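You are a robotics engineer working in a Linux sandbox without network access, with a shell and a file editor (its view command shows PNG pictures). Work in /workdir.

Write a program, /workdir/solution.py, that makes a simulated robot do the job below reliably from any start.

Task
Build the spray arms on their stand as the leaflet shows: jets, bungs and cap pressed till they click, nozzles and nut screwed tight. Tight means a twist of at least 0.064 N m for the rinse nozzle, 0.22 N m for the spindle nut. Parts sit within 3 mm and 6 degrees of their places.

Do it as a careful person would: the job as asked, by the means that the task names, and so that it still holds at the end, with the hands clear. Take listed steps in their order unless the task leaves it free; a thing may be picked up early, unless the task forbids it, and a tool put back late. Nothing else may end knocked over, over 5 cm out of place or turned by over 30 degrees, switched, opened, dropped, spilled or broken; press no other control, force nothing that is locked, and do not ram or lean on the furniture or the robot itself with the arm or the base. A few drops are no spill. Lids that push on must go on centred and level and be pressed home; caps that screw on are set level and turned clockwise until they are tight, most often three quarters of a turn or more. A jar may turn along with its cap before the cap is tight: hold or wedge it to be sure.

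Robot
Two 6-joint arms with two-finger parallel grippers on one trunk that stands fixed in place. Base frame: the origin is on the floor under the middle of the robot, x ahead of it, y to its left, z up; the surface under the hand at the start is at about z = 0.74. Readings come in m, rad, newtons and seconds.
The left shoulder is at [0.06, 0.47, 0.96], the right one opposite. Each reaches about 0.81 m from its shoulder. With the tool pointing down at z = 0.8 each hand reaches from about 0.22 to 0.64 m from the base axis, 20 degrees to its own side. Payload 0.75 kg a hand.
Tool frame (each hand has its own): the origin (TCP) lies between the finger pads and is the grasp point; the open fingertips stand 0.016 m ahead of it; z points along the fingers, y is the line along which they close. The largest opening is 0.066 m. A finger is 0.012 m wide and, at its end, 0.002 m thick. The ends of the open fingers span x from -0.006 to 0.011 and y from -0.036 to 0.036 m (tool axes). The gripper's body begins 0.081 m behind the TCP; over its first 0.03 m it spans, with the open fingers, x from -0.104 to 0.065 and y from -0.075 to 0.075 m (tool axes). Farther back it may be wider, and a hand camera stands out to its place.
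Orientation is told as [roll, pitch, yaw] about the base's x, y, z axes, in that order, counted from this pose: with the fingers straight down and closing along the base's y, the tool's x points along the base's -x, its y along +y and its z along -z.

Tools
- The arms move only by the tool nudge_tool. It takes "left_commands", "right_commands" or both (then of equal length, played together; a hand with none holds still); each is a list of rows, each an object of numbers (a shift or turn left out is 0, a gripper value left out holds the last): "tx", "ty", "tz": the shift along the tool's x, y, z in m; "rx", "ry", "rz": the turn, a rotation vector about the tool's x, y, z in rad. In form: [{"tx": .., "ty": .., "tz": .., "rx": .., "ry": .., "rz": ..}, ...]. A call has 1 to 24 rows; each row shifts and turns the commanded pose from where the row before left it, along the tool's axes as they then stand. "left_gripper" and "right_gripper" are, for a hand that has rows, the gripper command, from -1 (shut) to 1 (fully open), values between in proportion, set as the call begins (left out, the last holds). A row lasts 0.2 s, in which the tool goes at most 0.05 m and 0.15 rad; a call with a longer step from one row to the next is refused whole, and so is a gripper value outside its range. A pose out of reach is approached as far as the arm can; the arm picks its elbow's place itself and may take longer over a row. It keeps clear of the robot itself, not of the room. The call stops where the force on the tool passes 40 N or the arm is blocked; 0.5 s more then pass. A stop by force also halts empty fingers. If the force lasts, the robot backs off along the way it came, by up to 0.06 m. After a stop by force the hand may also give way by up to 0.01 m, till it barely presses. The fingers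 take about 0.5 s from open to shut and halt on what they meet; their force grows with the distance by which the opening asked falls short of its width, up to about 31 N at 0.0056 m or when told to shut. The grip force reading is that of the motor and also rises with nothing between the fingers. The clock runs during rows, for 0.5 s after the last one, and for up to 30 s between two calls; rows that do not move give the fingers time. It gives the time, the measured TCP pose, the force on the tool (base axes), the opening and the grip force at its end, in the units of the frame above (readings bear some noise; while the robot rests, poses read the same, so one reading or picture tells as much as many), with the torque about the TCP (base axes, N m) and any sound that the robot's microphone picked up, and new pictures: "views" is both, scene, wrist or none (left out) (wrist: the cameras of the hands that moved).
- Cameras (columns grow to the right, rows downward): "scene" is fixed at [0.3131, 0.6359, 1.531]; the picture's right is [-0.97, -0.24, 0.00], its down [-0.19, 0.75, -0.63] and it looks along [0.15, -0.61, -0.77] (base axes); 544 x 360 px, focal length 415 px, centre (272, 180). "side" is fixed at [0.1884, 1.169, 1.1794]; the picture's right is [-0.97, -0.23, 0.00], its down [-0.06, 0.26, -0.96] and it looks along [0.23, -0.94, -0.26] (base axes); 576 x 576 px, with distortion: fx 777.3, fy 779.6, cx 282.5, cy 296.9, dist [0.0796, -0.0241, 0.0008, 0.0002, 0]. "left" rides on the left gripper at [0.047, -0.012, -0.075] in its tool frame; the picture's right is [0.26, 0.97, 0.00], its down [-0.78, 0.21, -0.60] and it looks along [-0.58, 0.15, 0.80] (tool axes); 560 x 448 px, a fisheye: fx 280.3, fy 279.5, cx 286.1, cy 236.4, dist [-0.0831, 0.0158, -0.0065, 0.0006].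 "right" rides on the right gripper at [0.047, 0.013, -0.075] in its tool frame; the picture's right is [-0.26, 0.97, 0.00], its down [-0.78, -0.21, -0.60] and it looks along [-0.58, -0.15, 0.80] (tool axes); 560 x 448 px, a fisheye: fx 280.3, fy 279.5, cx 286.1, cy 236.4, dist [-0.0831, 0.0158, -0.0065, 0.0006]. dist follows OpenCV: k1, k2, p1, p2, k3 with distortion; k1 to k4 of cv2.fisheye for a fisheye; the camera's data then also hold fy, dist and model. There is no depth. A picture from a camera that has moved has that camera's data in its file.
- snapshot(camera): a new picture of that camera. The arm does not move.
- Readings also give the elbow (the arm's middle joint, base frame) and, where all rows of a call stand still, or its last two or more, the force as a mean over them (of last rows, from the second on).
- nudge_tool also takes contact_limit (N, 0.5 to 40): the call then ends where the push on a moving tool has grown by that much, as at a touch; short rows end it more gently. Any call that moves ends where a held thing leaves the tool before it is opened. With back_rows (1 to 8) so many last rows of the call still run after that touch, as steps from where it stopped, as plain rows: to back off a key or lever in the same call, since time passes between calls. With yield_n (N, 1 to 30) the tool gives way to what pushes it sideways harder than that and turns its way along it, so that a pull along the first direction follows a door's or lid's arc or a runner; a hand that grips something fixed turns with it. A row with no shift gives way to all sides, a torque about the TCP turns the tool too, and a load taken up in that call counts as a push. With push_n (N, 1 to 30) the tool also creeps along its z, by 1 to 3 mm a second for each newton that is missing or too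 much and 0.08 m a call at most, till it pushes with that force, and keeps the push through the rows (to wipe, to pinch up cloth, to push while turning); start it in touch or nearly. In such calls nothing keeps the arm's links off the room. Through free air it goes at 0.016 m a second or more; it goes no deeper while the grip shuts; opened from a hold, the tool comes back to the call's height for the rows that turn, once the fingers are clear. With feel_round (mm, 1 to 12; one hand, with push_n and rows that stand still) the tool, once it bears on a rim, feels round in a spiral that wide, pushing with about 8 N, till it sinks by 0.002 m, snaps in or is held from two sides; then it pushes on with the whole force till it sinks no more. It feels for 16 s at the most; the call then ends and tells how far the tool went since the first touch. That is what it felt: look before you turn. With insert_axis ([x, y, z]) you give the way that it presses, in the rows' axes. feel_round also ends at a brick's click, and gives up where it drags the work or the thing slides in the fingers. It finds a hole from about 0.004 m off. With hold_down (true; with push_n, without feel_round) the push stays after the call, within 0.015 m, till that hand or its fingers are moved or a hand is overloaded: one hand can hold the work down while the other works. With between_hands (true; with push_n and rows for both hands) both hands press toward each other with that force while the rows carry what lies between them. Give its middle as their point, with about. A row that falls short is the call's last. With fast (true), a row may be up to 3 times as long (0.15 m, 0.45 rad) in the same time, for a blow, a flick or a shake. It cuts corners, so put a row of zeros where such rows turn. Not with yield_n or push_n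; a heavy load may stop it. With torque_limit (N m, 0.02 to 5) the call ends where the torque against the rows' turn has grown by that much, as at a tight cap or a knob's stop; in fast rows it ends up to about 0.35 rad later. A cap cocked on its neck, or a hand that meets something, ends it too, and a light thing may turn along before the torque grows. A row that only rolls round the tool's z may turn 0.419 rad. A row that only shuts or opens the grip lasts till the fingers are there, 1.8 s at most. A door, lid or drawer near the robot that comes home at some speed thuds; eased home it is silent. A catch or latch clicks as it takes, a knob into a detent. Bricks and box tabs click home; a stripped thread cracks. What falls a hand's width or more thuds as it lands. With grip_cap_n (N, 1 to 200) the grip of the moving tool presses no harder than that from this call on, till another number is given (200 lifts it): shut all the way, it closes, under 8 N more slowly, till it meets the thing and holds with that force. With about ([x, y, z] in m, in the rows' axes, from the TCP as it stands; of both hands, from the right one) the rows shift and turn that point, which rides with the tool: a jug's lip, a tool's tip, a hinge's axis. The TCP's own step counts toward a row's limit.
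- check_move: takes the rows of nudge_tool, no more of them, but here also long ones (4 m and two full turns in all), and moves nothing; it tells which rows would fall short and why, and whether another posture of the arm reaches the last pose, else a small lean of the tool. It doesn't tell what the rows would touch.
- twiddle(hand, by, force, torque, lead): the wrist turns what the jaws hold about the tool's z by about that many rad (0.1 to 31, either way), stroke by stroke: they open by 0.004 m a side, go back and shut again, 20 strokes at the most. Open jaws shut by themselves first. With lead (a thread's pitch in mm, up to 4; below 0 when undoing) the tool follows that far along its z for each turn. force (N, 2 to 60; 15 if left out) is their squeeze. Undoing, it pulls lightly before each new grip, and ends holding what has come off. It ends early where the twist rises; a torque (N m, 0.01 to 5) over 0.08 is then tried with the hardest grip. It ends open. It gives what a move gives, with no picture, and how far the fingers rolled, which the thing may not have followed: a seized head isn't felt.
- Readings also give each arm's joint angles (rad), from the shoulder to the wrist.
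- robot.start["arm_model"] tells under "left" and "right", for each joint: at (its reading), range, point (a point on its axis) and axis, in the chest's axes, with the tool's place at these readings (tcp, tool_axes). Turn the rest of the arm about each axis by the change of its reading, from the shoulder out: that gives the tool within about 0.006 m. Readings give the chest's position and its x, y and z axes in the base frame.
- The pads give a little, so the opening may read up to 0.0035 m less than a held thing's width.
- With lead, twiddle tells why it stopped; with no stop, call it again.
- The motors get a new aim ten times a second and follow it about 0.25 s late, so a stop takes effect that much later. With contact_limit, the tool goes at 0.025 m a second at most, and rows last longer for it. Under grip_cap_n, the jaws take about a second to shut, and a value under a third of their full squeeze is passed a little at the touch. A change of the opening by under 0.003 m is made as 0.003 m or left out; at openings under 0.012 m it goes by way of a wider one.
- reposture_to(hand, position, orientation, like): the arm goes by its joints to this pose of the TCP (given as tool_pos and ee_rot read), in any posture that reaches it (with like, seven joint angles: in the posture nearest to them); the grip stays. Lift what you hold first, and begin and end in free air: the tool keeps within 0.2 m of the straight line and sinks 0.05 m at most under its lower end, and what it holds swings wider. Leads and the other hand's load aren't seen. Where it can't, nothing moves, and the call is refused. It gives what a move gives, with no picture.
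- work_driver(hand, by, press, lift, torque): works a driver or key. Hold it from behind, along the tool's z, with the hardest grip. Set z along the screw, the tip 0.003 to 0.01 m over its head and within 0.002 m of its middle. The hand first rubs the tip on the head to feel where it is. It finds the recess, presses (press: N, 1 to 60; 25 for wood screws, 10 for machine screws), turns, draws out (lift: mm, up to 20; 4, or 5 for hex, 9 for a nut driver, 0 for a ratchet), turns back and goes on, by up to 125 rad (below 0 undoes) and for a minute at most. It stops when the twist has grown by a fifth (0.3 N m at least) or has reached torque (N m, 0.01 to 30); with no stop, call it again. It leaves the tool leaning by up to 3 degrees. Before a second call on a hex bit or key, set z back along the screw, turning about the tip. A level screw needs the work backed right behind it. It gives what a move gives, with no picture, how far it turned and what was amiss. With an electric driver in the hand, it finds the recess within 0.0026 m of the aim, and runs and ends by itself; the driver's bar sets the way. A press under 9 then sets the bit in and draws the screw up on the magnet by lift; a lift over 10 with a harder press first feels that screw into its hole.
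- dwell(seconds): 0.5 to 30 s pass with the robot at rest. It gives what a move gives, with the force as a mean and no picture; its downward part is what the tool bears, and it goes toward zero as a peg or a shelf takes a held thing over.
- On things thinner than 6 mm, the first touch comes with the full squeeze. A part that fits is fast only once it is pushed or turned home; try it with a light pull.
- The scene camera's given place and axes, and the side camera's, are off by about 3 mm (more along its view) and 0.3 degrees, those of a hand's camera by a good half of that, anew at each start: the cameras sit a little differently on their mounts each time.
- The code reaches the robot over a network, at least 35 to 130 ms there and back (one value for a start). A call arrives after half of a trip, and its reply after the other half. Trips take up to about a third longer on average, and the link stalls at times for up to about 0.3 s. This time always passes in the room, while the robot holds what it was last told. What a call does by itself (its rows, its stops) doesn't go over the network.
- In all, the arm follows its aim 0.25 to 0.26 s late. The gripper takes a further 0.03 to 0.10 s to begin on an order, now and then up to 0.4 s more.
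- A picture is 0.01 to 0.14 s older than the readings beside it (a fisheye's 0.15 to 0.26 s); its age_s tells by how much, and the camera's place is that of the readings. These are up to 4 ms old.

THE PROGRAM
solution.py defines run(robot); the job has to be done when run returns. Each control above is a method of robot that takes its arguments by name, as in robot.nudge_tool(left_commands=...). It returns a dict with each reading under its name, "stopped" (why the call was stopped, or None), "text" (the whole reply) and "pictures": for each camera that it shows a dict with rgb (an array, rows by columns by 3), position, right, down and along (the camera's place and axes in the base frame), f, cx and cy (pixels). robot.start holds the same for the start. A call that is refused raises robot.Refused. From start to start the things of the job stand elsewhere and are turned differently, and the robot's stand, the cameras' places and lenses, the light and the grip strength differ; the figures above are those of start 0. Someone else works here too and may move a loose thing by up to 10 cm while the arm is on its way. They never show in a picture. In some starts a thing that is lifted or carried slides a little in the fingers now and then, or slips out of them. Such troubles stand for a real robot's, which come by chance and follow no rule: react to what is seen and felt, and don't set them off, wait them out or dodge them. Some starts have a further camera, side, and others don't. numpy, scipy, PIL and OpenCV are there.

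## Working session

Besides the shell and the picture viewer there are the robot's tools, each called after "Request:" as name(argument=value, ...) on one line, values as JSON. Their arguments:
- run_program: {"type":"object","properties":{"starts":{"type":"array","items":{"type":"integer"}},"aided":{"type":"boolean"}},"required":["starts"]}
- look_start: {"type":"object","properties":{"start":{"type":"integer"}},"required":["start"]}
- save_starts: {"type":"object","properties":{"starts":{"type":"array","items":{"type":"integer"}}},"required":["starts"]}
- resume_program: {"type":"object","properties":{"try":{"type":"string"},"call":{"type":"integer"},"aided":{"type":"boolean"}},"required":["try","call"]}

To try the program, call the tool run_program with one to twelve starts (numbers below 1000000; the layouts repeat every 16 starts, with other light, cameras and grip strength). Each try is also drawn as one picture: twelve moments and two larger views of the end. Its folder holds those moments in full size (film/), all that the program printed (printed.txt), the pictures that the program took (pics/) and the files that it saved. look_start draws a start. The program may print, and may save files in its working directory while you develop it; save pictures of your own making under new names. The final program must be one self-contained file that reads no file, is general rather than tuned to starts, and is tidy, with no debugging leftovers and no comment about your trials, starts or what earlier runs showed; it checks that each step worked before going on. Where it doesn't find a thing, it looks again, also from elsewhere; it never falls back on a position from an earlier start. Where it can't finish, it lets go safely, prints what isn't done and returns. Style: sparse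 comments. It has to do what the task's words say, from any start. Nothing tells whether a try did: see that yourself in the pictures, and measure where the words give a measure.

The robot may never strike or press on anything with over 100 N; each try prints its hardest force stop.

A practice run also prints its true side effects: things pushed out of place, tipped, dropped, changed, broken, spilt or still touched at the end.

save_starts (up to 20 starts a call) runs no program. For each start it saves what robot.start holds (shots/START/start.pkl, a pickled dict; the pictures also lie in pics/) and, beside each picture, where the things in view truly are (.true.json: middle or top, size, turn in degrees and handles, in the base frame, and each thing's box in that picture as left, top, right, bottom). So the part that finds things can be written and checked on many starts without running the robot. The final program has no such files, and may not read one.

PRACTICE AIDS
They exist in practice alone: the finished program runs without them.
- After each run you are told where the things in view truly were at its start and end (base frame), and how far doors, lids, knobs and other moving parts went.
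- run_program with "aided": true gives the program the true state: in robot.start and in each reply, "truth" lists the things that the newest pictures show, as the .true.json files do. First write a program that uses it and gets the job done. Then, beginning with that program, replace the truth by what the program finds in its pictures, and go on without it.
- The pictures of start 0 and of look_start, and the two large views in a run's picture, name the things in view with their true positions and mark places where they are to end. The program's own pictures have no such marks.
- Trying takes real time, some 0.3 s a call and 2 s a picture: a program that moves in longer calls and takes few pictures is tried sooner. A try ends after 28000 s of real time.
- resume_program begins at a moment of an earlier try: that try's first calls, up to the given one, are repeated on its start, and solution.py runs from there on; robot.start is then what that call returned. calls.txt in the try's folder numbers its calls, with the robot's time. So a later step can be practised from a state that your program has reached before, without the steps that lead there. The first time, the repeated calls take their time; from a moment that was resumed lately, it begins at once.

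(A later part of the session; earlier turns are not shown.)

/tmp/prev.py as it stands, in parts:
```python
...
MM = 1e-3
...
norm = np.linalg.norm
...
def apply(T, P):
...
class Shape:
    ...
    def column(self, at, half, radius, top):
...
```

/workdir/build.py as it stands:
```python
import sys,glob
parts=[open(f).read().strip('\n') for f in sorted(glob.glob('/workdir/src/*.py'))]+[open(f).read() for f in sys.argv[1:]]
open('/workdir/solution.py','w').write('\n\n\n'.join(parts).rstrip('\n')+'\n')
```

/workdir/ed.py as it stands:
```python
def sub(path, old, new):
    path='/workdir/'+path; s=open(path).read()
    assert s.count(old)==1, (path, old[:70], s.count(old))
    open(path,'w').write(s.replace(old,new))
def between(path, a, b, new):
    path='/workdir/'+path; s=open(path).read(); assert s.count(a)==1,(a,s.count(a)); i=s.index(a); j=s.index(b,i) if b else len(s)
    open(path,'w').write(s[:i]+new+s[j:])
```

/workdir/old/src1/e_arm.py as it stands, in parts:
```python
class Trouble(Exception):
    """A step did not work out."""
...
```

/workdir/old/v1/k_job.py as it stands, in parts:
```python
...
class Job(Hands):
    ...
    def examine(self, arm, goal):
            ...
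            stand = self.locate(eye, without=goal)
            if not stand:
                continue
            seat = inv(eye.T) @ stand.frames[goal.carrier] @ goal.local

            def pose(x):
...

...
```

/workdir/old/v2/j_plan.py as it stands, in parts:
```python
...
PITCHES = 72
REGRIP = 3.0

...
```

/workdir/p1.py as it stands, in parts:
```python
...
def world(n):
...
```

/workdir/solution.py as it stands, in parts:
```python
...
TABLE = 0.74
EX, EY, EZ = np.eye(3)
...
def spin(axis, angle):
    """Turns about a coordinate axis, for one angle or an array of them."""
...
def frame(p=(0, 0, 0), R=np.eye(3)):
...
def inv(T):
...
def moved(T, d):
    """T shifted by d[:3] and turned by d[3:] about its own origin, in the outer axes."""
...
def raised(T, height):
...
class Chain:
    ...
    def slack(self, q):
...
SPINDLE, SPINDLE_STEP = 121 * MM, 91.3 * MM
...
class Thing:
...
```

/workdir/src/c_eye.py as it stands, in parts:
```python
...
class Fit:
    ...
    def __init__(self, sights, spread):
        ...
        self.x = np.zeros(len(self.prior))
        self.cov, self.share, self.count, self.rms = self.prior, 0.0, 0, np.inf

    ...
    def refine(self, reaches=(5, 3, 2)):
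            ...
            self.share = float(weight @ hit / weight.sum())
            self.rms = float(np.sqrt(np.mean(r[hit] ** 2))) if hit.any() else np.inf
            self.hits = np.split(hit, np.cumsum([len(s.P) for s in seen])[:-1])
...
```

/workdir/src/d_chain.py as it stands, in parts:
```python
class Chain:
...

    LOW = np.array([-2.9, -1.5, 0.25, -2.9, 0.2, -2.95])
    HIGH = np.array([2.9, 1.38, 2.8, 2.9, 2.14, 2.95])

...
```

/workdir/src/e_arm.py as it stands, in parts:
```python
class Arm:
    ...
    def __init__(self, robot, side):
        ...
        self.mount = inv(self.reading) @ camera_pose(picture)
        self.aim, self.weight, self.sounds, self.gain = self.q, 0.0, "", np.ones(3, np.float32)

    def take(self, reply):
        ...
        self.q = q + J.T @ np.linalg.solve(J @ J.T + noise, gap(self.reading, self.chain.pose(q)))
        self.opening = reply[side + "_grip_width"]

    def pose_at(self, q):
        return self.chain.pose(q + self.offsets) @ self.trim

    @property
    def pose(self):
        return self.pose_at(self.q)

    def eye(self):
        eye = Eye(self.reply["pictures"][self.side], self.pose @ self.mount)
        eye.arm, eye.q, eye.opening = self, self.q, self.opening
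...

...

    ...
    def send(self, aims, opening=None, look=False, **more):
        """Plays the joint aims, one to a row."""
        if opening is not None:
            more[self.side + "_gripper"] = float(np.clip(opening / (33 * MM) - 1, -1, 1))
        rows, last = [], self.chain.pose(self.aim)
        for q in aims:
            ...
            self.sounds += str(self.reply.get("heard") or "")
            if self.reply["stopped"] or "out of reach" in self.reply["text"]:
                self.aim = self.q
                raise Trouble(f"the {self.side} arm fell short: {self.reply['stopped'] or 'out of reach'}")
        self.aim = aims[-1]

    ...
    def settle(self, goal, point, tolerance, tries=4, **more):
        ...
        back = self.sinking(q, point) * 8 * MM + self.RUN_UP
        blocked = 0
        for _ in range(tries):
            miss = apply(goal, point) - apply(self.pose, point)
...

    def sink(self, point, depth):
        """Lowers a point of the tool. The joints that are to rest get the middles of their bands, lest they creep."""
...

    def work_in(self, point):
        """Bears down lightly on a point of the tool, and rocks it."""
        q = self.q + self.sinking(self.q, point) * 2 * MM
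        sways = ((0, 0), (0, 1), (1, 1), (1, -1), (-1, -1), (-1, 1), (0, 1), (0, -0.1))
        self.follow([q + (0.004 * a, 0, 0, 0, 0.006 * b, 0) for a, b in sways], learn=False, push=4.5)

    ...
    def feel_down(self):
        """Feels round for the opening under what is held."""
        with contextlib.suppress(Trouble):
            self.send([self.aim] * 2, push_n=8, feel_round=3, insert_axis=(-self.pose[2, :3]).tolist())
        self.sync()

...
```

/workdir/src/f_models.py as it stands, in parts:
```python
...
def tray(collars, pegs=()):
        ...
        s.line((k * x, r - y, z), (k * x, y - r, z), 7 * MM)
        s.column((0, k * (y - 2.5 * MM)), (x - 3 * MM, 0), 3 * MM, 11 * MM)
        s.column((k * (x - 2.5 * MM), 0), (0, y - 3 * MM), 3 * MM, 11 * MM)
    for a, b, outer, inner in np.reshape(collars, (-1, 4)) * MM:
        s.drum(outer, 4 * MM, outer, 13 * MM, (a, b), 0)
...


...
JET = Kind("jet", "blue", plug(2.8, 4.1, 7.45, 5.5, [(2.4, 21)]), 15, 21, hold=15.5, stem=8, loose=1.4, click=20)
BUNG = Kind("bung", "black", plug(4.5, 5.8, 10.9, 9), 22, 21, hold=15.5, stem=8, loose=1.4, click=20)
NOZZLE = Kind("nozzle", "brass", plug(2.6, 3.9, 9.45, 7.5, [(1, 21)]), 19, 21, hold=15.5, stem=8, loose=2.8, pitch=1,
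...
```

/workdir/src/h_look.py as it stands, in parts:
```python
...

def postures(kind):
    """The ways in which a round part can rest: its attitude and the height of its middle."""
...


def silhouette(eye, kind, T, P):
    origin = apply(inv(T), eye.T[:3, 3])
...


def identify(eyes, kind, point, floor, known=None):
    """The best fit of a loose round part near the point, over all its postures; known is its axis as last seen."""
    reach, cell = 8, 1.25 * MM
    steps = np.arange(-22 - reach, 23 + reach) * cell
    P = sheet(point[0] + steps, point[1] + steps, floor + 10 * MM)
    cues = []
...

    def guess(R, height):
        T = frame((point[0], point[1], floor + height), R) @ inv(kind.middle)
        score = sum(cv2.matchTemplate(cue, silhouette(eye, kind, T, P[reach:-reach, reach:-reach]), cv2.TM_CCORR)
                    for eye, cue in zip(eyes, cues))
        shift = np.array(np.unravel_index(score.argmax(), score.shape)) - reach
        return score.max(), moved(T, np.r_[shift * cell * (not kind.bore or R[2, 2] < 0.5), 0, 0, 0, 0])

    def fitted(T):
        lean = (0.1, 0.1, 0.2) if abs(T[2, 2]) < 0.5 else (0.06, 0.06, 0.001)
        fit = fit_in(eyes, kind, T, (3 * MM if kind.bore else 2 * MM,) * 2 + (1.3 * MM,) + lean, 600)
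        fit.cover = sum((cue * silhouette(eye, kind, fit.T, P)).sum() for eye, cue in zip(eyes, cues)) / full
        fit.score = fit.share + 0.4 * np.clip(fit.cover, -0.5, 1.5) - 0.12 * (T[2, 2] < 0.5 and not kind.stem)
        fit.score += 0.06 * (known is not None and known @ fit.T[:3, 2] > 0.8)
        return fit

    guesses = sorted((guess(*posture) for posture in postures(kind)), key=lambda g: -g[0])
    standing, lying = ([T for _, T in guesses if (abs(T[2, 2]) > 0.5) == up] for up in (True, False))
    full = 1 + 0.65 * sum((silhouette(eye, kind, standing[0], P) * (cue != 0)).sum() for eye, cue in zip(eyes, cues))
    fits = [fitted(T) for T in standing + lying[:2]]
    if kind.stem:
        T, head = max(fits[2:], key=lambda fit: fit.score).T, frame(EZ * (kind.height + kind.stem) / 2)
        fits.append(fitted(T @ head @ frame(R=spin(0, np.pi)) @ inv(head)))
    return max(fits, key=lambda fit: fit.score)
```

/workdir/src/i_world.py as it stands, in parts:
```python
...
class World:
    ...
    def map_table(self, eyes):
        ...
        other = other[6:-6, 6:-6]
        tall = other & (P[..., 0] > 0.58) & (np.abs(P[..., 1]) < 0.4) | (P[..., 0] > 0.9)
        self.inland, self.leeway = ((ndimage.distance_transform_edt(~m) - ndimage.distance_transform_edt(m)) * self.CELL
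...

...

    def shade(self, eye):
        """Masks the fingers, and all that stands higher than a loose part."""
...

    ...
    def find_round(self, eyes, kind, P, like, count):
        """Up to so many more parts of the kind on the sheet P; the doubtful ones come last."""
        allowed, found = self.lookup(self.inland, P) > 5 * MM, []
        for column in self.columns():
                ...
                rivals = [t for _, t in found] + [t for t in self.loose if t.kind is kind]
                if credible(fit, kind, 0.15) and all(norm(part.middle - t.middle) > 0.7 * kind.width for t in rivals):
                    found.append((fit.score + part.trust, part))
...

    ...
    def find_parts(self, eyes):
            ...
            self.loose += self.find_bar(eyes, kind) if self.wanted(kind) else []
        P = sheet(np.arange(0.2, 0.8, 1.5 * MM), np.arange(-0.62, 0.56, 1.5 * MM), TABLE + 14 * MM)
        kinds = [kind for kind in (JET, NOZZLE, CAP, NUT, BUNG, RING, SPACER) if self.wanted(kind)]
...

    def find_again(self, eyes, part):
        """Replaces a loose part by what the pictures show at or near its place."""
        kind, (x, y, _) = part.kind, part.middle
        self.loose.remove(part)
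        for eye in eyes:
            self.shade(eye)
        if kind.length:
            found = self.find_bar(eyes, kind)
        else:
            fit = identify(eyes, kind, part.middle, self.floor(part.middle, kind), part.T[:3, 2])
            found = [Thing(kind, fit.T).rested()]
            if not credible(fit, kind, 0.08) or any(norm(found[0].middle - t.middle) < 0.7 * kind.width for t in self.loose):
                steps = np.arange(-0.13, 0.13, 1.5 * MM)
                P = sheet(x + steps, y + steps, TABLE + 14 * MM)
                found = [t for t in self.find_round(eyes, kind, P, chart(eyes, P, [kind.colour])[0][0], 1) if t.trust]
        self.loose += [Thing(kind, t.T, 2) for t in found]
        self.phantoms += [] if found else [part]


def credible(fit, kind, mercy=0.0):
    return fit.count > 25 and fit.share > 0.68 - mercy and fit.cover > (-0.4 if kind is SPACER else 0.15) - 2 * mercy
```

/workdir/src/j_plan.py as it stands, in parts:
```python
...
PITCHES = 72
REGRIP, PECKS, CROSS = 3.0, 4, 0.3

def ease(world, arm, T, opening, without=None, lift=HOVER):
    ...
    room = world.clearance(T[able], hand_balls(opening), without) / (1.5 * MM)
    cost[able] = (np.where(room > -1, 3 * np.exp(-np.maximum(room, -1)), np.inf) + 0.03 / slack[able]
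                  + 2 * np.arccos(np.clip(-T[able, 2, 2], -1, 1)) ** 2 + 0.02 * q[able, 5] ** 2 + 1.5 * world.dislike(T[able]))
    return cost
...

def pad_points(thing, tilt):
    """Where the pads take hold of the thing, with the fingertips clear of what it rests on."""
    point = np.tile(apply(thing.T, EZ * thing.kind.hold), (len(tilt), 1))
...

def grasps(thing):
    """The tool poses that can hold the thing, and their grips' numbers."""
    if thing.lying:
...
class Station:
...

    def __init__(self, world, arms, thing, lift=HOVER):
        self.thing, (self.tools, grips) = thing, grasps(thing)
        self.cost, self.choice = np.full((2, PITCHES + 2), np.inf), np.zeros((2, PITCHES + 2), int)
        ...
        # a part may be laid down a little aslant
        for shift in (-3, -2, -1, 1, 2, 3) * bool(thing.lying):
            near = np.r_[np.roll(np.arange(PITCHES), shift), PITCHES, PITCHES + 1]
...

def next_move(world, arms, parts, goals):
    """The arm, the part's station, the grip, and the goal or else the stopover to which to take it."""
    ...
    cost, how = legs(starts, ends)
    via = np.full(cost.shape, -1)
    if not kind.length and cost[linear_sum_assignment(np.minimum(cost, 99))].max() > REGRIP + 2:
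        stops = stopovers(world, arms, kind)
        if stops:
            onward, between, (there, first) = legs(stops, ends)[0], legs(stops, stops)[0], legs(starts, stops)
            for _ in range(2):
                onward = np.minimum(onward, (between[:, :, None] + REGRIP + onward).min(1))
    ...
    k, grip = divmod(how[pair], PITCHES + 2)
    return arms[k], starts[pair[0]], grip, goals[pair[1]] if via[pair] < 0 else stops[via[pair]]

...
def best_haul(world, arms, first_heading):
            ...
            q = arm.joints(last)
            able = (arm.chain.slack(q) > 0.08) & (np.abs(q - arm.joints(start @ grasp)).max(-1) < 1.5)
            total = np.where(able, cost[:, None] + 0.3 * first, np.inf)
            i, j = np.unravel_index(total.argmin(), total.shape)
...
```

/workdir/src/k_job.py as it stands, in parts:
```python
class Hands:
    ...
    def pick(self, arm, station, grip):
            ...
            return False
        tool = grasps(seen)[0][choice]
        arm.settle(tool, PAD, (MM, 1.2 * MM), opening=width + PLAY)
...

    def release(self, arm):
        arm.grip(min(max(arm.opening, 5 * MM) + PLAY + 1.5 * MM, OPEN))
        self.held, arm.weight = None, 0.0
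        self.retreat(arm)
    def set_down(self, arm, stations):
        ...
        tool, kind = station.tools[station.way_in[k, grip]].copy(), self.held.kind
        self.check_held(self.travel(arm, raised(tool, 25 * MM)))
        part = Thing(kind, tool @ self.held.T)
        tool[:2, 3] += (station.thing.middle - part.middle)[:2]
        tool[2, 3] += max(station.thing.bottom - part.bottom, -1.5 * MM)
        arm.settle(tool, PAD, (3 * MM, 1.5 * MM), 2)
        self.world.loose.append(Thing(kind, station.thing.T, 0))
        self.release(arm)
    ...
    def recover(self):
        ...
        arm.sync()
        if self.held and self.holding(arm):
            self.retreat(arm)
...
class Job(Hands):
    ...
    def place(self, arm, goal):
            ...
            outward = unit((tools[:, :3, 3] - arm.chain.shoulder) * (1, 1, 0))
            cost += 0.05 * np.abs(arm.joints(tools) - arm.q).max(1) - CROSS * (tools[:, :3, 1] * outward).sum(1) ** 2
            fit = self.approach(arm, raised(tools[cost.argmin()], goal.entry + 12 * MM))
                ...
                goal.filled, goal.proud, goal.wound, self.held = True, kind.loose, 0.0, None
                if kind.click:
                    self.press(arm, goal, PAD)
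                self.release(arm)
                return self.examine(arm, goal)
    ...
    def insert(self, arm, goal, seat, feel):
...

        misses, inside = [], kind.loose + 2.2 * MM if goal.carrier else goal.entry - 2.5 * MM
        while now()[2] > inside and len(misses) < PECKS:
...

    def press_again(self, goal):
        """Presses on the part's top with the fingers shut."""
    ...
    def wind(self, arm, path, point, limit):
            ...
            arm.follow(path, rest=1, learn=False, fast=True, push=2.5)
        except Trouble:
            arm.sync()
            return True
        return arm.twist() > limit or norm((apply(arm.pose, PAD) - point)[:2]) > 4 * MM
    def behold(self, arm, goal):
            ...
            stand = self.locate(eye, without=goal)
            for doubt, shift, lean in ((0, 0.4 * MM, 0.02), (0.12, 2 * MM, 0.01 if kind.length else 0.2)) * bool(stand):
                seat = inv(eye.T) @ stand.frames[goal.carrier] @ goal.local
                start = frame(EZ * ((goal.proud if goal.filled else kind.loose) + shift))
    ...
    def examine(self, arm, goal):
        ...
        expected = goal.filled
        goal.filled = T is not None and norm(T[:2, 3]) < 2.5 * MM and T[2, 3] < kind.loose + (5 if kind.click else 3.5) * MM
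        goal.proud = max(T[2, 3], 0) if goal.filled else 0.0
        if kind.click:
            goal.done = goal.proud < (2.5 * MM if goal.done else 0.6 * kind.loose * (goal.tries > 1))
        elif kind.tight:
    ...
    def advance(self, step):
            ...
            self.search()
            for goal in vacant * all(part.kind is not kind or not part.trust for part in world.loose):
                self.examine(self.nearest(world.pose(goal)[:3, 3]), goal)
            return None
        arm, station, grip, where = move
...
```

View /tmp/a.png

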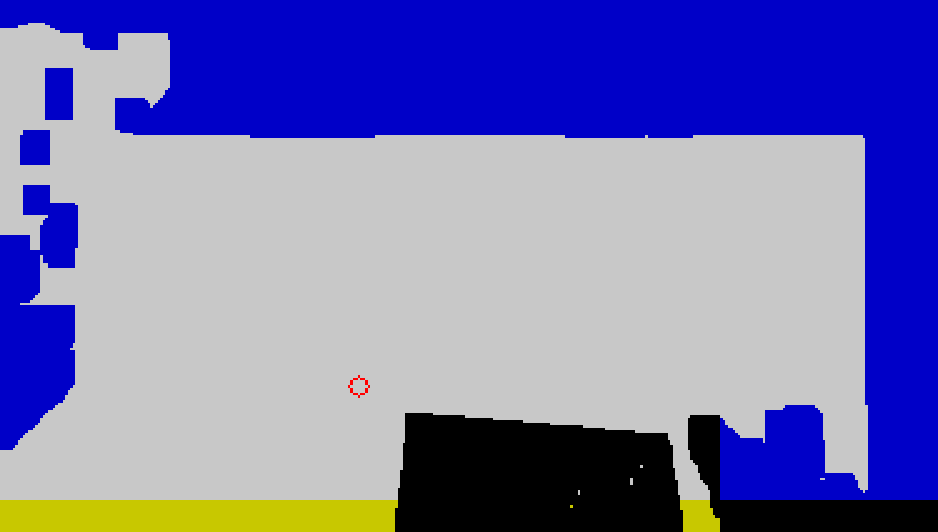

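```bash
cd /workdir && grep -A9 "heard.*left the tool" runs/02[6-9]_start*/log.txt | grep "heard\|->\|inspect" | cut -c6-190; grep -c "thud" runs/02[6-9]_start*/log.txt | grep -v ":0"
```

```text
028_start15/log.txt:  heard None stopped stopped in row 7 (right hand): the held thing left the tool; the commanded pose is now the measured one @533
028_start15/log.txt-    -> [R,0,3.14,-2.09]
028_start15/log.txt:  heard None stopped stopped in row 7 (right hand): the held thing left the tool; the commanded pose is now the measured one @543
028_start15/log.txt-    -> [R,0,2.79,-2.09]
028_start15/log.txt:  heard None stopped stopped in row 7 (right hand): the held thing left the tool; the commanded pose is now the measured one @555
028_start15/log.txt-    -> [R,0,2.44,-2.09]
028_start15/log.txt:  heard None stopped stopped in row 7 (right hand): the held thing left the tool; the commanded pose is now the measured one @567
028_start15/log.txt-    -> [R,0,2.09,-2.09]
028_start15/log.txt:  heard None stopped stopped in row 6 (right hand): the held thing left the tool; the commanded pose is now the measured one @580
028_start15/log.txt-    -> [R,0,1.75,-2.09]
028_start15/log.txt:  heard None stopped stopped in row 7 (right hand): the held thing left the tool; the commanded pose is now the measured one @591
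028_start15/log.txt-    -> [R,0,1.4,-2.09]
028_start15/log.txt:  heard None stopped stopped in row 7 (right hand): the held thing left the tool; the commanded pose is now the measured one @601
028_start15/log.txt-    -> [R,0,1.05,-2.09]
028_start15/log.txt:  heard None stopped stopped in row 6 (right hand): the held thing left the tool; the commanded pose is now the measured one @611
028_start15/log.txt-    -> [R,0,0.698,-2.09]
028_start15/log.txt:  heard None stopped stopped in row 6 (right hand): the held thing left the tool; the commanded pose is now the measured one @620
028_start15/log.txt-    -> [R,0,0.349,-2.09]
028_start2/log.txt:  heard None stopped stopped in row 4 (left hand): the held thing left the tool; the commanded pose is now the measured one @831
028_start2/log.txt-    -> [L,0,7.85,2.44]
028_start2/log.txt:  heard None stopped stopped in row 7 (left hand): the held thing left the tool; the commanded pose is now the measured one @838
028_start2/log.txt-    -> [L,0,7.5,2.44]
028_start2/log.txt:  heard None stopped stopped in row 7 (left hand): the held thing left the tool; the commanded pose is now the measured one @846
028_start2/log.txt-    -> [L,0,7.16,2.44]
028_start2/log.txt:  heard None stopped stopped in row 7 (left hand): the held thing left the tool; the commanded pose is now the measured one @854
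028_start2/log.txt-    -> [L,0,6.81,2.44]
028_start2/log.txt:  heard None stopped stopped in row 4 (left hand): the held thing left the tool; the commanded pose is now the measured one @861
028_start2/log.txt-    -> [L,0,6.46,2.44]
028_start2/log.txt:  heard None stopped stopped in row 5 (left hand): the held thing left the tool; the commanded pose is now the measured one @920
028_start2/log.txt-    -> [L,0,5.76,2.44]
028_start2/log.txt:  heard None stopped stopped in row 7 (left hand): the held thing left the tool; the commanded pose is now the measured one @971
028_start2/log.txt-    -> [L,0.349,7.68,2.62]
028_start2/log.txt:  heard None stopped stopped in row 7 (left hand): the held thing left the tool; the commanded pose is now the measured one @979
028_start2/log.txt-    -> [L,0,5.41,2.44]
028_start2/log.txt:  heard None stopped stopped in row 3 (left hand): the held thing left the tool; the commanded pose is now the measured one @989
028_start2/log.txt-    -> [L,0.349,7.33,2.62]
028_start2/log.txt:  heard None stopped stopped in row 7 (left hand): the held thing left the tool; the commanded pose is now the measured one @1000
028_start2/log.txt-    -> [L,0.349,6.98,2.62]
028_start2/log.txt:  heard None stopped stopped in row 3 (left hand): the held thing left the tool; the commanded pose is now the measured one @1009
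028_start2/log.txt-    -> [L,0,5.06,2.44]
028_start2/log.txt:  heard None stopped stopped in row 7 (left hand): the held thing left the tool; the commanded pose is now the measured one @1018
028_start2/log.txt-    -> [L,0.349,6.63,2.62]
028_start2/log.txt:  heard None stopped stopped in row 5 (left hand): the held thing left the tool; the commanded pose is now the measured one @1026
028_start2/log.txt-    -> [L,0,1.92,-0.524]
028_start2/log.txt:  heard None stopped stopped in row 7 (left hand): the held thing left the tool; the commanded pose is now the measured one @1034
028_start2/log.txt-    -> [L,0.349,6.28,2.44]
028_start2/log.txt:  heard None stopped stopped in row 7 (left hand): the held thing left the tool; the commanded pose is now the measured one @1043
028_start2/log.txt-    -> [L,-0.262,8.03,2.44]
028_start2/log.txt:  heard None stopped stopped in row 6 (left hand): the held thing left the tool; the commanded pose is now the measured one @1052
028_start2/log.txt-    -> [L,-0.262,7.68,2.44]
028_start2/log.txt:  heard None stopped stopped in row 7 (left hand): the held thing left the tool; the commanded pose is now the measured one @1059
028_start2/log.txt-    -> [L,-0.262,7.33,2.44]
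028_start2/log.txt:  heard None stopped stopped in row 6 (left hand): the held thing left the tool; the commanded pose is now the measured one @1067
028_start2/log.txt-    -> [L,0,7.16,2.44]
028_start2/log.txt:  heard None stopped stopped in row 7 (left hand): the held thing left the tool; the commanded pose is now the measured one @1074
028_start2/log.txt-    -> [L,0,6.81,2.44]
028_start2/log.txt:  heard None stopped stopped in row 6 (left hand): the held thing left the tool; the commanded pose is now the measured one @1088
028_start3/log.txt:  heard None stopped stopped in row 9 (left hand): the held thing left the tool; the commanded pose is now the measured one @98
028_start3/log.txt-inspect jet(327,-1,757 t0 h3 tr0)  @101 258s
028_start3/log.txt-  -> [jet(354,64,756 t0 h-0 tr2)] 
028_start3/log.txt:  heard None stopped stopped in row 7 (right hand): the held thing left the tool; the commanded pose is now the measured one @694
028_start3/log.txt-    -> [R,0,3.32,-1.92]
028_start3/log.txt:  heard None stopped stopped in row 7 (right hand): the held thing left the tool; the commanded pose is now the measured one @714
028_start3/log.txt-    -> [R,0,2.62,-1.92]
028_start3/log.txt:  heard None stopped stopped in row 1 (right hand): the held thing left the tool; the commanded pose is now the measured one @724
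028_start3/log.txt-    -> [R,0,2.27,-1.92]
028_start3/log.txt:  heard None stopped stopped in row 5 (right hand): the held thing left the tool; the commanded pose is now the measured one @733
028_start3/log.txt-    -> [R,0,1.92,-1.92]
028_start3/log.txt:  heard None stopped stopped in row 7 (right hand): the held thing left the tool; the commanded pose is now the measured one @740
028_start3/log.txt-    -> [R,0,1.57,-1.92]
028_start3/log.txt:  heard None stopped stopped in row 4 (right hand): the held thing left the tool; the commanded pose is now the measured one @757
028_start3/log.txt-    -> [R,0,1.22,-1.92]
028_start4/log.txt:  heard None stopped stopped in row 7 (right hand): the held thing left the tool; the commanded pose is now the measured one @684
028_start4/log.txt-    -> [R,0,3.49,-1.92]
028_start4/log.txt:  heard None stopped stopped in row 3 (right hand): the held thing left the tool; the commanded pose is now the measured one @692
028_start4/log.txt-    -> [R,0,3.14,-1.92]
028_start4/log.txt:  heard None stopped stopped in row 4 (right hand): the held thing left the tool; the commanded pose is now the measured one @703
028_start4/log.txt-    -> [R,0,2.79,-1.92]
028_start4/log.txt:  heard None stopped stopped in row 7 (right hand): the held thing left the tool; the commanded pose is now the measured one @720
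028_start4/log.txt-    -> [R,0,2.09,-1.92]
028_start4/log.txt:  heard None stopped stopped in row 6 (right hand): the held thing left the tool; the commanded pose is now the measured one @755
028_start4/log.txt-    -> [R,0.349,3.14,-1.4]
028_start4/log.txt:  heard None stopped stopped in row 4 (right hand): the held thing left the tool; the commanded pose is now the measured one @764
028_start4/log.txt-    -> [R,0.349,2.79,-1.4]
028_start4/log.txt:  heard None stopped stopped in row 7 (right hand): the held thing left the tool; the commanded pose is now the measured one @772
028_start4/log.txt-    -> [R,0,0.698,-1.92]
028_start4/log.txt:  heard None stopped stopped in row 4 (right hand): the held thing left the tool; the commanded pose is now the measured one @779
028_start4/log.txt-    -> [R,0.349,2.44,-1.4]
028_start4/log.txt:  heard None stopped stopped in row 4 (right hand): the held thing left the tool; the commanded pose is now the measured one @788
028_start4/log.txt-    -> [R,0.349,2.09,-1.4]
028_start4/log.txt:  heard None stopped stopped in row 5 (right hand): the held thing left the tool; the commanded pose is now the measured one @795
028_start4/log.txt-    -> [R,0,3.84,1.4]
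028_start4/log.txt:  heard None stopped stopped in row 7 (right hand): the held thing left the tool; the commanded pose is now the measured one @803
028_start4/log.txt-    -> [R,0.262,1.75,-1.92]
028_start4/log.txt:  heard None stopped stopped in row 6 (right hand): the held thing left the tool; the commanded pose is now the measured one @813
028_start4/log.txt-    -> [R,0.262,1.4,-1.92]
028_start4/log.txt:  heard None stopped stopped in row 3 (right hand): the held thing left the tool; the commanded pose is now the measured one @823
028_start4/log.txt-    -> [R,-0.175,3.67,0.873]
028_start4/log.txt:  heard None stopped stopped in row 5 (right hand): the held thing left the tool; the commanded pose is now the measured one @834
028_start4/log.txt-    -> [R,-0.0873,3.32,-1.92]
028_start4/log.txt:  heard None stopped stopped in row 6 (right hand): the held thing left the tool; the commanded pose is now the measured one @853
028_start4/log.txt-    -> [R,-0.0873,2.62,-1.92]
028_start4/log.txt:  heard None stopped stopped in row 7 (right hand): the held thing left the tool; the commanded pose is now the measured one @863
028_start4/log.txt-    -> [R,-0.0873,2.27,-1.92]
028_start4/log.txt:  heard None stopped stopped in row 6 (right hand): the held thing left the tool; the commanded pose is now the measured one @870
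028_start4/log.txt-    -> [R,0,1.92,-1.92]
028_start4/log.txt:  heard None stopped stopped in row 5 (right hand): the held thing left the tool; the commanded pose is now the measured one @879
028_start8/log.txt:  heard None stopped stopped in row 4 (right hand): the held thing left the tool; the commanded pose is now the measured one @445
028_start8/log.txt-    -> [R,0,2.97,-1.92]
028_start8/log.txt:  heard None stopped stopped in row 7 (right hand): the held thing left the tool; the commanded pose is now the measured one @458
028_start8/log.txt-    -> [R,0,2.62,-1.92]
028_start8/log.txt:  heard None stopped stopped in row 6 (right hand): the held thing left the tool; the commanded pose is now the measured one @470
028_start8/log.txt-    -> [R,0,2.27,-1.92]
028_start8/log.txt:  heard None stopped stopped in row 5 (right hand): the held thing left the tool; the commanded pose is now the measured one @483
028_start8/log.txt-    -> [R,0,1.92,-1.92]
028_start8/log.txt:  heard None stopped stopped in row 4 (right hand): the held thing left the tool; the commanded pose is now the measured one @494
028_start8/log.txt-    -> [R,0,1.57,-1.92]
028_start8/log.txt:  heard None stopped stopped in row 6 (right hand): the held thing left the tool; the commanded pose is now the measured one @505
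028_start8/log.txt-    -> [R,0,1.22,-1.92]
028_start8/log.txt:  heard None stopped stopped in row 7 (right hand): the held thing left the tool; the commanded pose is now the measured one @515
028_start8/log.txt-    -> [R,0,0.873,-1.92]
028_start8/log.txt:  heard None stopped stopped in row 6 (right hand): the held thing left the tool; the commanded pose is now the measured one @535
028_start8/log.txt-    -> [R,0.349,2.97,-1.22]
028_start8/log.txt:  heard None stopped stopped in row 3 (right hand): the held thing left the tool; the commanded pose is now the measured one @546
028_start8/log.txt-    -> [R,0.349,2.62,-1.4]
028_start8/log.txt:  heard None stopped stopped in row 7 (right hand): the held thing left the tool; the commanded pose is now the measured one @557
028_start8/log.txt-    -> [R,0.349,2.27,-1.57]
028_start8/log.txt:  heard None stopped stopped in row 5 (right hand): the held thing left the tool; the commanded pose is now the measured one @568
028_start8/log.txt-    -> [R,0,0.524,-1.92]
029_start2/log.txt:  heard thud stopped stopped in row 8 (left hand): the held thing left the tool; the commanded pose is now the measured one @252
029_start2/log.txt-inspect jet(395,123,757 t1 h-1 tr0)  @255 574s
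029_start2/log.txt-  -> [jet(409,199,751 t90 h-4 tr2)] 
runs/026_start0/log.txt:1
runs/029_start2/log.txt:1
```

```bash
cd /workdir && mkdir -p old/v3 && cp src/* old/v3/ && python3 - <<'E'
from ed import *
sub('src/d_chain.py','0.25, -2.9, 0.2, -2.95])','0.25, -2.9, 0.14, -2.95])')
sub('src/d_chain.py','[2.9, 1.38, 2.8','[2.9, 1.41, 2.8')
# arm
sub('src/e_arm.py','''        self.opening = reply[side + "_grip_width"]
''','''        self.opening, self.force = reply[side + "_grip_width"], norm(reply[side + "_contact_force"])
''')
sub('src/e_arm.py','''            if self.reply["stopped"] or "out of reach" in self.reply["text"]:
                self.aim = self.q
                raise Trouble(f"the {self.side} arm fell short: {self.reply['stopped'] or 'out of reach'}")
''','''            stopped = self.reply["stopped"] or ("out of reach" in self.reply["text"] and "out of reach")
            if stopped:
                self.sync()
                raise Trouble(f"the {self.side} arm fell short: {stopped}")
''')
between('src/e_arm.py','        blocked = 0\n','    def sink(','''        blocked, miss = 0, apply(goal, point) - apply(self.pose, point)
        for _ in range(tries):
            if blocked > 1 or (norm(miss[:2]) < tolerance[0] and abs(miss[2]) < tolerance[1]):
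                break
            self.follow(self.line(self.pose_at(q - back), 0.01) + [q - back * share for share in (1, 0.5, 0.15, 0)], **more)
            miss = apply(goal, point) - apply(self.pose, point)
            blocked = blocked + 1 if miss[2] < -4.5 * MM else 0
        if norm(miss[:2]) > 6 * MM or miss[2] < -2.7 * tolerance[1]:
            raise Trouble(f"something is in the {self.side} hand's way")

''')
sub('src/e_arm.py','''    def work_in(self, point):
        """Bears down lightly on a point of the tool, and rocks it."""''','''    def work_in(self, point, force):
        """Bears down on a point of the tool, and rocks it."""''')
sub('src/e_arm.py','learn=False, push=4.5)','learn=False, push=force)')
# models
sub('src/f_models.py','''        s.column((0, k * (y - 2.5 * MM)), (x - 3 * MM, 0), 3 * MM, 11 * MM)
        s.column((k * (x - 2.5 * MM), 0), (0, y - 3 * MM), 3 * MM, 11 * MM)
''','''        s.column((0, k * y), (x, 0), 3 * MM, 11 * MM)
        s.column((k * x, 0), (0, y), 3 * MM, 11 * MM)
''')
sub('src/f_models.py','22, 21, hold=15.5, stem=8, loose=1.4, click=20)','22, 21, hold=15.5, stem=8, loose=3, click=17)')
sub('src/i_world.py','''(np.abs(P[..., 1]) < 0.4) | (P[..., 0] > 0.9)''','''(np.abs(P[..., 1]) < 0.4) | (P[..., 0] > 0.9) | (P[..., 1] < -0.64)''')
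sub('src/i_world.py','np.arange(-0.62, 0.56, 1.5 * MM)','np.arange(-0.58, 0.58, 1.5 * MM)')
sub('src/i_world.py','''        allowed, found = self.lookup(self.inland, P) > 5 * MM, []''','''        allowed, found = (self.lookup(self.inland, P) > 5 * MM) & (np.abs(P[..., 1]) < 0.58), []''')
E
grep -n "def between" -A8 ed.py; grep -n "def sub" -A6 ed.py; sed -n '/def settle/,/def sink/p' src/e_arm.py
```

```text
5:def between(path, a, b, new):
6-    path='/workdir/'+path; s=open(path).read(); assert s.count(a)==1,(a,s.count(a)); i=s.index(a); j=s.index(b,i) if b else len(s)
7-    open(path,'w').write(s[:i]+new+s[j:])
1:def sub(path, old, new):
2-    path='/workdir/'+path; s=open(path).read()
3-    assert s.count(old)==1, (path, old[:70], s.count(old))
4-    open(path,'w').write(s.replace(old,new))
5-def between(path, a, b, new):
6-    path='/workdir/'+path; s=open(path).read(); assert s.count(a)==1,(a,s.count(a)); i=s.index(a); j=s.index(b,i) if b else len(s)
7-    open(path,'w').write(s[:i]+new+s[j:])
    def settle(self, goal, point, tolerance, tries=4, **more):
        """Comes down to the pose, anew till a point of the tool is within a level and an upright tolerance."""
        q = self.line(goal)[-1]
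        back = self.sinking(q, point) * 8 * MM + self.RUN_UP
        blocked, miss = 0, apply(goal, point) - apply(self.pose, point)
        for _ in range(tries):
            if blocked > 1 or (norm(miss[:2]) < tolerance[0] and abs(miss[2]) < tolerance[1]):
                break
            self.follow(self.line(self.pose_at(q - back), 0.01) + [q - back * share for share in (1, 0.5, 0.15, 0)], **more)
            miss = apply(goal, point) - apply(self.pose, point)
            blocked = blocked + 1 if miss[2] < -4.5 * MM else 0
        if norm(miss[:2]) > 6 * MM or miss[2] < -2.7 * tolerance[1]:
            raise Trouble(f"something is in the {self.side} hand's way")

    def sink(self, point, depth):
```

```bash
cd /workdir && python3 - <<'E'
from ed import *
A,H,W,P,J='src/e_arm.py','src/h_look.py','src/i_world.py','src/j_plan.py','src/k_job.py'
sub(A,'''        self.aim, self.weight, self.sounds, self.gain = self.q, 0.0, "", np.ones(3, np.float32)
''','''        self.aim, self.asked, self.weight, self.sounds, self.gain = self.q, self.opening, 0.0, "", np.ones(3, np.float32)
''')
sub(A,'''    def eye(self):
''','''    @property
    def holding(self):
        return self.opening > self.asked + 1.2 * MM

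    def eye(self):
''')
sub(A,'''        if opening is not None:
''','''        if opening is not None:
            self.asked = opening
''')
# look
between(H,'def postures(kind):','def silhouette','''def postures(kind, leaning=False):
    """The ways in which a round part can rest on a floor, or else lean on something: attitudes and the middle's heights."""
    if leaning:
        tilts = [0.4, 0.8, 1.15] + ([] if kind.bore else [2.0, 2.35, 2.75])
    else:
        tilts = [0.0] + ([] if kind.bore else [np.pi]) + ([np.pi / 2] if kind.height > 0.7 * kind.width else [])
    return [(spin(2, a) @ spin(1, tilt), (kind.width * np.sin(tilt) + kind.height * abs(np.cos(tilt))) / 2)
            for tilt in tilts for a in np.arange(12 if 0 < tilt < np.pi else 1) * np.pi / 6]


''')
sub(H,'''def identify(eyes, kind, point, floor, known=None):
    """The best fit of a loose round part near the point, over all its postures; known is its axis as last seen."""''','''def identify(eyes, kind, point, floor, known=None):
    """The best fit of a loose round part near the point, over its postures.

    For a second look, known is its axis as last seen; then it is also tried whether it leans on something.
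    """''')
between(H,'    def guess(R, height):',None,'''    def guess(R, height):
        T = frame((point[0], point[1], floor + height), R) @ inv(kind.middle)
        score = sum(cv2.matchTemplate(cue, silhouette(eye, kind, T, P[reach:-reach, reach:-reach]), cv2.TM_CCORR)
                    for eye, cue in zip(eyes, cues))
        shift = np.array(np.unravel_index(score.argmax(), score.shape)) - reach
        return score.max(), moved(T, np.r_[shift * cell * (not kind.bore or R[2, 2] < 0.99), 0, 0, 0, 0])

    def guesses(leaning):
        return [T for _, T in sorted((guess(*posture) for posture in postures(kind, leaning)), key=lambda g: -g[0])]

    def fitted(T, spread, doubt=0.0):
        fit = fit_in(eyes, kind, T, spread, 600)
        fit.cover = sum((cue * silhouette(eye, kind, fit.T, P)).sum() for eye, cue in zip(eyes, cues)) / full
        fit.score = fit.share + 0.4 * np.clip(fit.cover, -0.5, 1.5) - 0.12 * (T[2, 2] < 0.5 and not kind.stem) - doubt
        fit.score += 0.06 * (known is not None and known @ fit.T[:3, 2] > 0.8)
        return fit

    def best(fits):
        return max(fits, key=lambda fit: fit.score)

    level, shift = guesses(False), (3 * MM if kind.bore else 2 * MM,) * 2 + (1.3 * MM,)
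    standing = [T for T in level if abs(T[2, 2]) > 0.5]
    full = 1 + 0.65 * sum((silhouette(eye, kind, standing[0], P) * (cue != 0)).sum() for eye, cue in zip(eyes, cues))
    fits = [fitted(T, shift + (0.1, 0.1, 0.2)) for T in [T for T in level if abs(T[2, 2]) < 0.5][:2]]
    if kind.stem:
        head = frame(EZ * (kind.height + kind.stem) / 2)
        fits.append(fitted(best(fits).T @ head @ frame(R=spin(0, np.pi)) @ inv(head), shift + (0.1, 0.1, 0.2)))
    fits += [fitted(T, shift + (0.06, 0.06, 0.001)) for T in standing]
    if known is not None and best(fits).share < 0.72:
        fits += [fitted(T, (3 * MM,) * 3 + (0.15,) * 3, 0.06) for T in guesses(True)[:5]]
    return best(fits)
''')
# world
sub(W,'''                if credible(fit, kind, 0.15) and all(norm(part.middle - t.middle) > 0.7 * kind.width for t in rivals):''',
'''                if ((credible(fit, kind, 0.15) or fit.cover > 0.3)
                        and all(norm(part.middle - t.middle) > 0.7 * kind.width for t in rivals)):''')
between(W,'    def find_again(self','def credible','''    def find_again(self, eyes, part):
        """Replaces a loose part by what the pictures show at or near its place."""
        kind, (x, y, _) = part.kind, part.middle
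        self.loose.remove(part)
        for eye in eyes:
            self.shade(eye)
        if kind.length:
            found = self.find_bar(eyes, kind)
        else:
            found = self.confirm(eyes, part)
            if not found:
                steps = np.arange(-0.13, 0.13, 1.5 * MM)
                P = sheet(x + steps, y + steps, TABLE + 14 * MM)
                for near in self.find_round(eyes, kind, P, chart(eyes, P, [kind.colour])[0][0], 1):
                    found = [near] if near.trust else self.confirm(eyes, near)
        self.loose += [Thing(kind, t.T, 2) for t in found]
        self.phantoms += [] if found else [part]

    def confirm(self, eyes, part):
        kind = part.kind
        fit = identify(eyes, kind, part.middle, self.floor(part.middle, kind), part.T[:3, 2])
        seen = Thing(kind, fit.T).rested()
        alone = all(norm(seen.middle - other.middle) > 0.4 * (kind.width + other.kind.width) for other in self.loose
                    if other.trust and not other.kind.length)
        return [seen] if credible(fit, kind, 0.08) and alone else []


''')
sub(W,'''    def shade(self, eye):''','''    def caution(self, T):
        """How often something went wrong near each of the tool poses."""
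        return sum(norm(T[:, :2, 3] - bad[:2, 3], axis=1) < 0.04 for bad in self.mishaps[-6:])

    def shade(self, eye):''')
# plan
sub(P,'REGRIP, PECKS, CROSS = 3.0, 4, 0.3','REGRIP = 3.0')
sub(P,'''    cost[able] = (np.where(room > -1, 3 * np.exp(-np.maximum(room, -1)), np.inf) + 0.03 / slack[able]
                  + 2 * np.arccos''','''    tightness = np.where(room > -1, 3 * np.exp(-np.maximum(room, -1) / (1 + world.caution(T[able]))), np.inf)
    cost[able] = (tightness + 0.03 / slack[able]
                  + 2 * np.arccos''')
sub(P,'''def grasps(thing):
    """The tool poses that can hold the thing, and their grips' numbers."""''','''def grasps(thing, slide=0.0):
    """The tool poses that can hold the thing, so far along its axis from the usual place, and their grips' numbers."""''')
sub(P,'''pad_points(thing, tilt)
    point[grips''','''pad_points(thing, tilt) + slide * thing.T[:3, 2]
    point[grips''')
sub(P,'''    def __init__(self, world, arms, thing, lift=HOVER):
        self.thing, (self.tools, grips) = thing, grasps(thing)''','''    def __init__(self, world, arms, thing, lift=HOVER, slide=0.0):
        self.thing, self.slide, (self.tools, grips) = thing, slide, grasps(thing, slide)''')
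sub(P,'''def next_move(''','''def easiest(world, arms, station):
    """The station, or one with the grasps nearer to an end of the part if it lies hemmed in."""
    thing, kind = station.thing, station.thing.kind
    holds = (kind.stem + 2.5 * MM, kind.height - 3.5 * MM) if thing.lying else ()
    return min([station] + [Station(world, arms, thing, slide=hold - kind.hold) for hold in holds],
               key=lambda s: s.cost.min() + 0.2 * abs(np.sign(s.slide)))


def next_move(''')
sub(P,'''    via = np.full(cost.shape, -1)
''','''    via, makeshifts = np.full(cost.shape, -1), starts
''')
sub(P,'''            onward, between, (there, first) = legs(stops, ends)[0], legs(stops, stops)[0], legs(starts, stops)
''','''            makeshifts = [easiest(world, arms, start) for start in starts]
            onward, between, (there, first) = legs(stops, ends)[0], legs(stops, stops)[0], legs(makeshifts, stops)
''')
sub(P,'''    return arms[k], starts[pair[0]], grip, goals[pair[1]] if via[pair] < 0 else stops[via[pair]]''',
'''    if via[pair] < 0:
        return arms[k], starts[pair[0]], grip, goals[pair[1]]
    return arms[k], makeshifts[pair[0]], grip, stops[via[pair]]''')
sub(P,'''(np.abs(q - arm.joints(start @ grasp)).max(-1) < 1.5)''','''(np.abs(q - arm.joints(start @ grasp)).max(-1) < 1.5)
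            able &= last[..., 0, 3] > 0.295''')
# job
between(J,'        tool = grasps(seen)[0][choice]','    def release(','''        part.T, part.trust = seen.T, 0
        arm.settle(grasps(seen, station.slide)[0][choice], PAD, (MM, 1.2 * MM), opening=width + PLAY)
        held = Thing(kind, inv(arm.pose) @ seen.T)
        held.T[1, 3] -= held.middle[1]
        arm.grip(width - kind.squeeze)
        if not arm.holding or not -4.5 * MM < arm.opening - width < 3 * MM:
            raise Trouble(f"the fingers missed the {kind.name}")
        world.loose.remove(part)
        self.held, self.origin, arm.weight = held, seen, kind.weight
        arm.follow(arm.line(raised(arm.pose, 30 * MM), 0.008), rest=2, learn=False, look=True)
        self.check_held(arm.eye())
        return True

''')
sub(J,'''        arm.grip(min(max(arm.opening, 5 * MM) + PLAY + 1.5 * MM, OPEN))
''','''        if arm.holding:
            arm.grip(min(arm.opening + PLAY + 1.5 * MM, OPEN))
''')
sub(J,'''        self.check_held(self.travel(arm, raised(tool, 25 * MM)))
''','''        eye = self.travel(arm, raised(tool, 25 * MM))
        with contextlib.suppress(Trouble):
            self.check_held(eye)
''')
sub(J,'''        arm.settle(tool, PAD, (3 * MM, 1.5 * MM), 2)
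''','''        with contextlib.suppress(Trouble):
            arm.settle(tool, PAD, (3 * MM, 1.5 * MM), 2)
''')
sub(J,'if self.held and self.holding(arm):','if self.held and arm.holding:')
sub(J,'- CROSS * (tools','- 0.3 * (tools')
sub(J,'''                if kind.click:
                    self.press(arm, goal, PAD)
''','''                # a bung tips its bar, so it goes in straight only if it is pressed when let go
                if kind.click and kind is not BUNG:
                    self.press(arm, goal, PAD)
''')
between(J,'        misses, inside = [], kind.loose','    def press_again','''        def entered():
            aside, height = norm(now()[:2]), now()[2]
            if goal.carrier:
                return "snap" in arm.sounds or height + 1.5 * max(aside - 2 * MM, 0) < kind.loose + 2.2 * MM
            return height < goal.entry - 2.5 * MM

        misses = []
        while not entered() and len(misses) < 4:
            arm.settle(tool(goal.entry + 4 * MM, next_aim(misses)), tip, (0.7 * MM if goal.carrier else MM, 1.5 * MM), 3)
            arm.sink(tip, now()[2] - goal.entry + (3.5 if goal.carrier else 6.5) * MM)
            misses.append(now()[:2])
            if not entered() or kind is BUNG:
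                arm.work_in(tip, 6.5 if kind is BUNG else 4.5)
            if feel and not entered():
                arm.feel_down()
                break
        there = entered()
        if there and not goal.carrier:
            step = SPINDLE_STEP - goal.local[2, 3]
            there = ((step < 3 * MM or lower(max(step - 8 * MM, -2 * MM), step - 2.5 * MM, True))
                     and lower(kind.loose - 2 * MM, kind.loose + 3 * MM, feel) and norm(now()[:2]) < 4 * MM)
        if not there:
            arm.follow(arm.line(tool(goal.entry + 12 * MM), 0.008), learn=False)
        return there

    def press(self, arm, goal, point):
        """Presses harder and harder till it clicks."""
        rest, start = arm.aim, apply(arm.pose, point)
        try:
            for share in (0.65, 0.95, 1.2, 1.45, 1.7):
                if "snap" in arm.sounds or arm.force > 31 or norm(apply(arm.pose, point) - start) > 11 * MM:
                    break
                arm.lead_to(rest + arm.give(arm.q, -EZ * share * goal.kind.click, point), (0.5, 1, 1))
        finally:
            goal.done = "snap" in arm.sounds
            goal.proud *= not goal.done
        arm.lead_to(rest, (0.7, 1))

''')
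sub(J,'''        except Trouble:
            arm.sync()
            return True''','''        except Trouble:
            return True''')
sub(J,'''        goal.filled = T is not None and norm(T[:2, 3]) < 2.5 * MM and T[2, 3] < kind.loose + (5 if kind.click else 3.5) * MM
''','''        highest = 6.8 * MM if kind.click else kind.loose + 3.5 * MM
        goal.filled = T is not None and norm(T[:2, 3]) < 2.5 * MM and T[2, 3] < highest
''')
sub(J,'''(2.5 * MM if goal.done else 0.6 * kind.loose * (goal.tries > 1))''','''(2.5 if goal.done else min(0.7 * (goal.tries - 1), 1.5)) * MM''')
sub(J,'''            for goal in vacant * all(part.kind is not kind or not part.trust for part in world.loose):
                self.examine(self.nearest(world.pose(goal)[:3, 3]), goal)
''','''            if not any(part.kind is kind and part.trust for part in world.loose):
                for goal in vacant:
                    self.examine(self.nearest(world.pose(goal)[:3, 3]), goal)
''')
sub(J,'''            for doubt, shift, lean in ((0, 0.4 * MM, 0.02), (0.12, 2 * MM, 0.01 if kind.length else 0.2)) * bool(stand):
''','''            if not stand:
                continue
            for doubt, shift, lean in ((0, 0.4 * MM, 0.02), (0.12, 2 * MM, 0.01 if kind.length else 0.2)):
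''')
sub(P,'''        for shift in (-3, -2, -1, 1, 2, 3) * bool(thing.lying):''','''        for shift in (-3, -2, -1, 1, 2, 3) if thing.lying else ():''')
sub('src/c_eye.py','self.cov, self.share, self.count, self.rms = self.prior, 0.0, 0, np.inf','self.cov, self.share, self.count = self.prior, 0.0, 0')
between('src/c_eye.py','            self.rms = float','        return self\n','''            for s, part in zip(seen, np.split(hit, np.cumsum([len(s.P) for s in seen])[:-1])):
                s.hit = part
''')
E
grep -n "\.rms\|\.hits\|PECKS\|CROSS" src/*.py; python3 build.py && python3 -m pyflakes solution.py 2>&1 | head; tail -12 src/c_eye.py; (python3 p1.py 0 1 2 3 4 5 6 7 > v/p_a.txt & python3 p1.py 8 9 10 11 12 13 14 15 > v/p_b.txt; wait); cat v/p_a.txt v/p_b.txt | grep -v "^    "; grep -c STUCK v/p_a.txt v/p_b.txt
```

```text
python3.13: No module named pyflakes
                w = weight * np.clip((g - 3) / 12, 0, 1) / (1 + (r / scale) ** 2) ** 2 / max(scale, 0.8) ** 2
                H = J.T @ (J * w[:, None]) + information
                step = step + np.linalg.solve(H, J.T @ (w * r) - information @ (self.x + step))
            self.x = self.x + step
            hit = (np.abs(r) < 1.0) & (g > 5)
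            self.cov, self.count = np.linalg.inv(H), int(hit.sum())
            self.share = float(weight @ hit / weight.sum())
            for s, part in zip(seen, np.split(hit, np.cumsum([len(s.P) for s in seen])[:-1])):
                s.hit = part
        return self


0 (379,-8,88) 1.4 -l15-> (362,15,93) 1.2 0.6s
1 (568,17,68) 22.6 -l10-> (430,2,82) 2.7 0.6s
2 (471,30,85) 5.4 -l0-> (388,32,86) 1.3 0.6s
3 (497,-65,6) 10.4 -r15-> (389,-23,-5) 1.3 0.6s
4 (480,-85,34) 5.5 -r5-> (368,-48,12) 1.6 0.6s
5 (484,6,174) 5.6 -l15-> (400,8,176) 1.2 0.6s
6 (503,-13,118) 10.4 -r0-> (392,19,99) 1.4 0.7s
7 (471,-29,94) 6.4 -r15-> (385,-20,72) 0.9 1.0s
8 (504,71,5) 8.7 -l15-> (394,33,11) 1.2 0.6s
9 (501,-17,8) 7.0 -r15-> (394,-3,1) 1.0 0.6s
10 (582,-17,90) 28.3 -r20-> (426,10,84) 2.7 1.1s
11 (494,-23,93) 8.4 -r5-> (386,-25,92) 1.8 -r15-> (360,-13,85) 1.3 0.9s
12 (537,-30,89) 14.4 -r5-> (392,-2,84) 1.4 1.0s
13 (515,-60,97) 10.7 -r-15-> (383,-27,87) 1.6 -r10-> (359,-27,86) 1.4 1.4s
14 (482,-16,170) 6.4 -r15-> (398,-3,170) 1.3 1.0s
15 (613,-91,85) 27.3 -r10-> (433,-69,84) 4.9 0.6s
v/p_a.txt:0
v/p_b.txt:0
```

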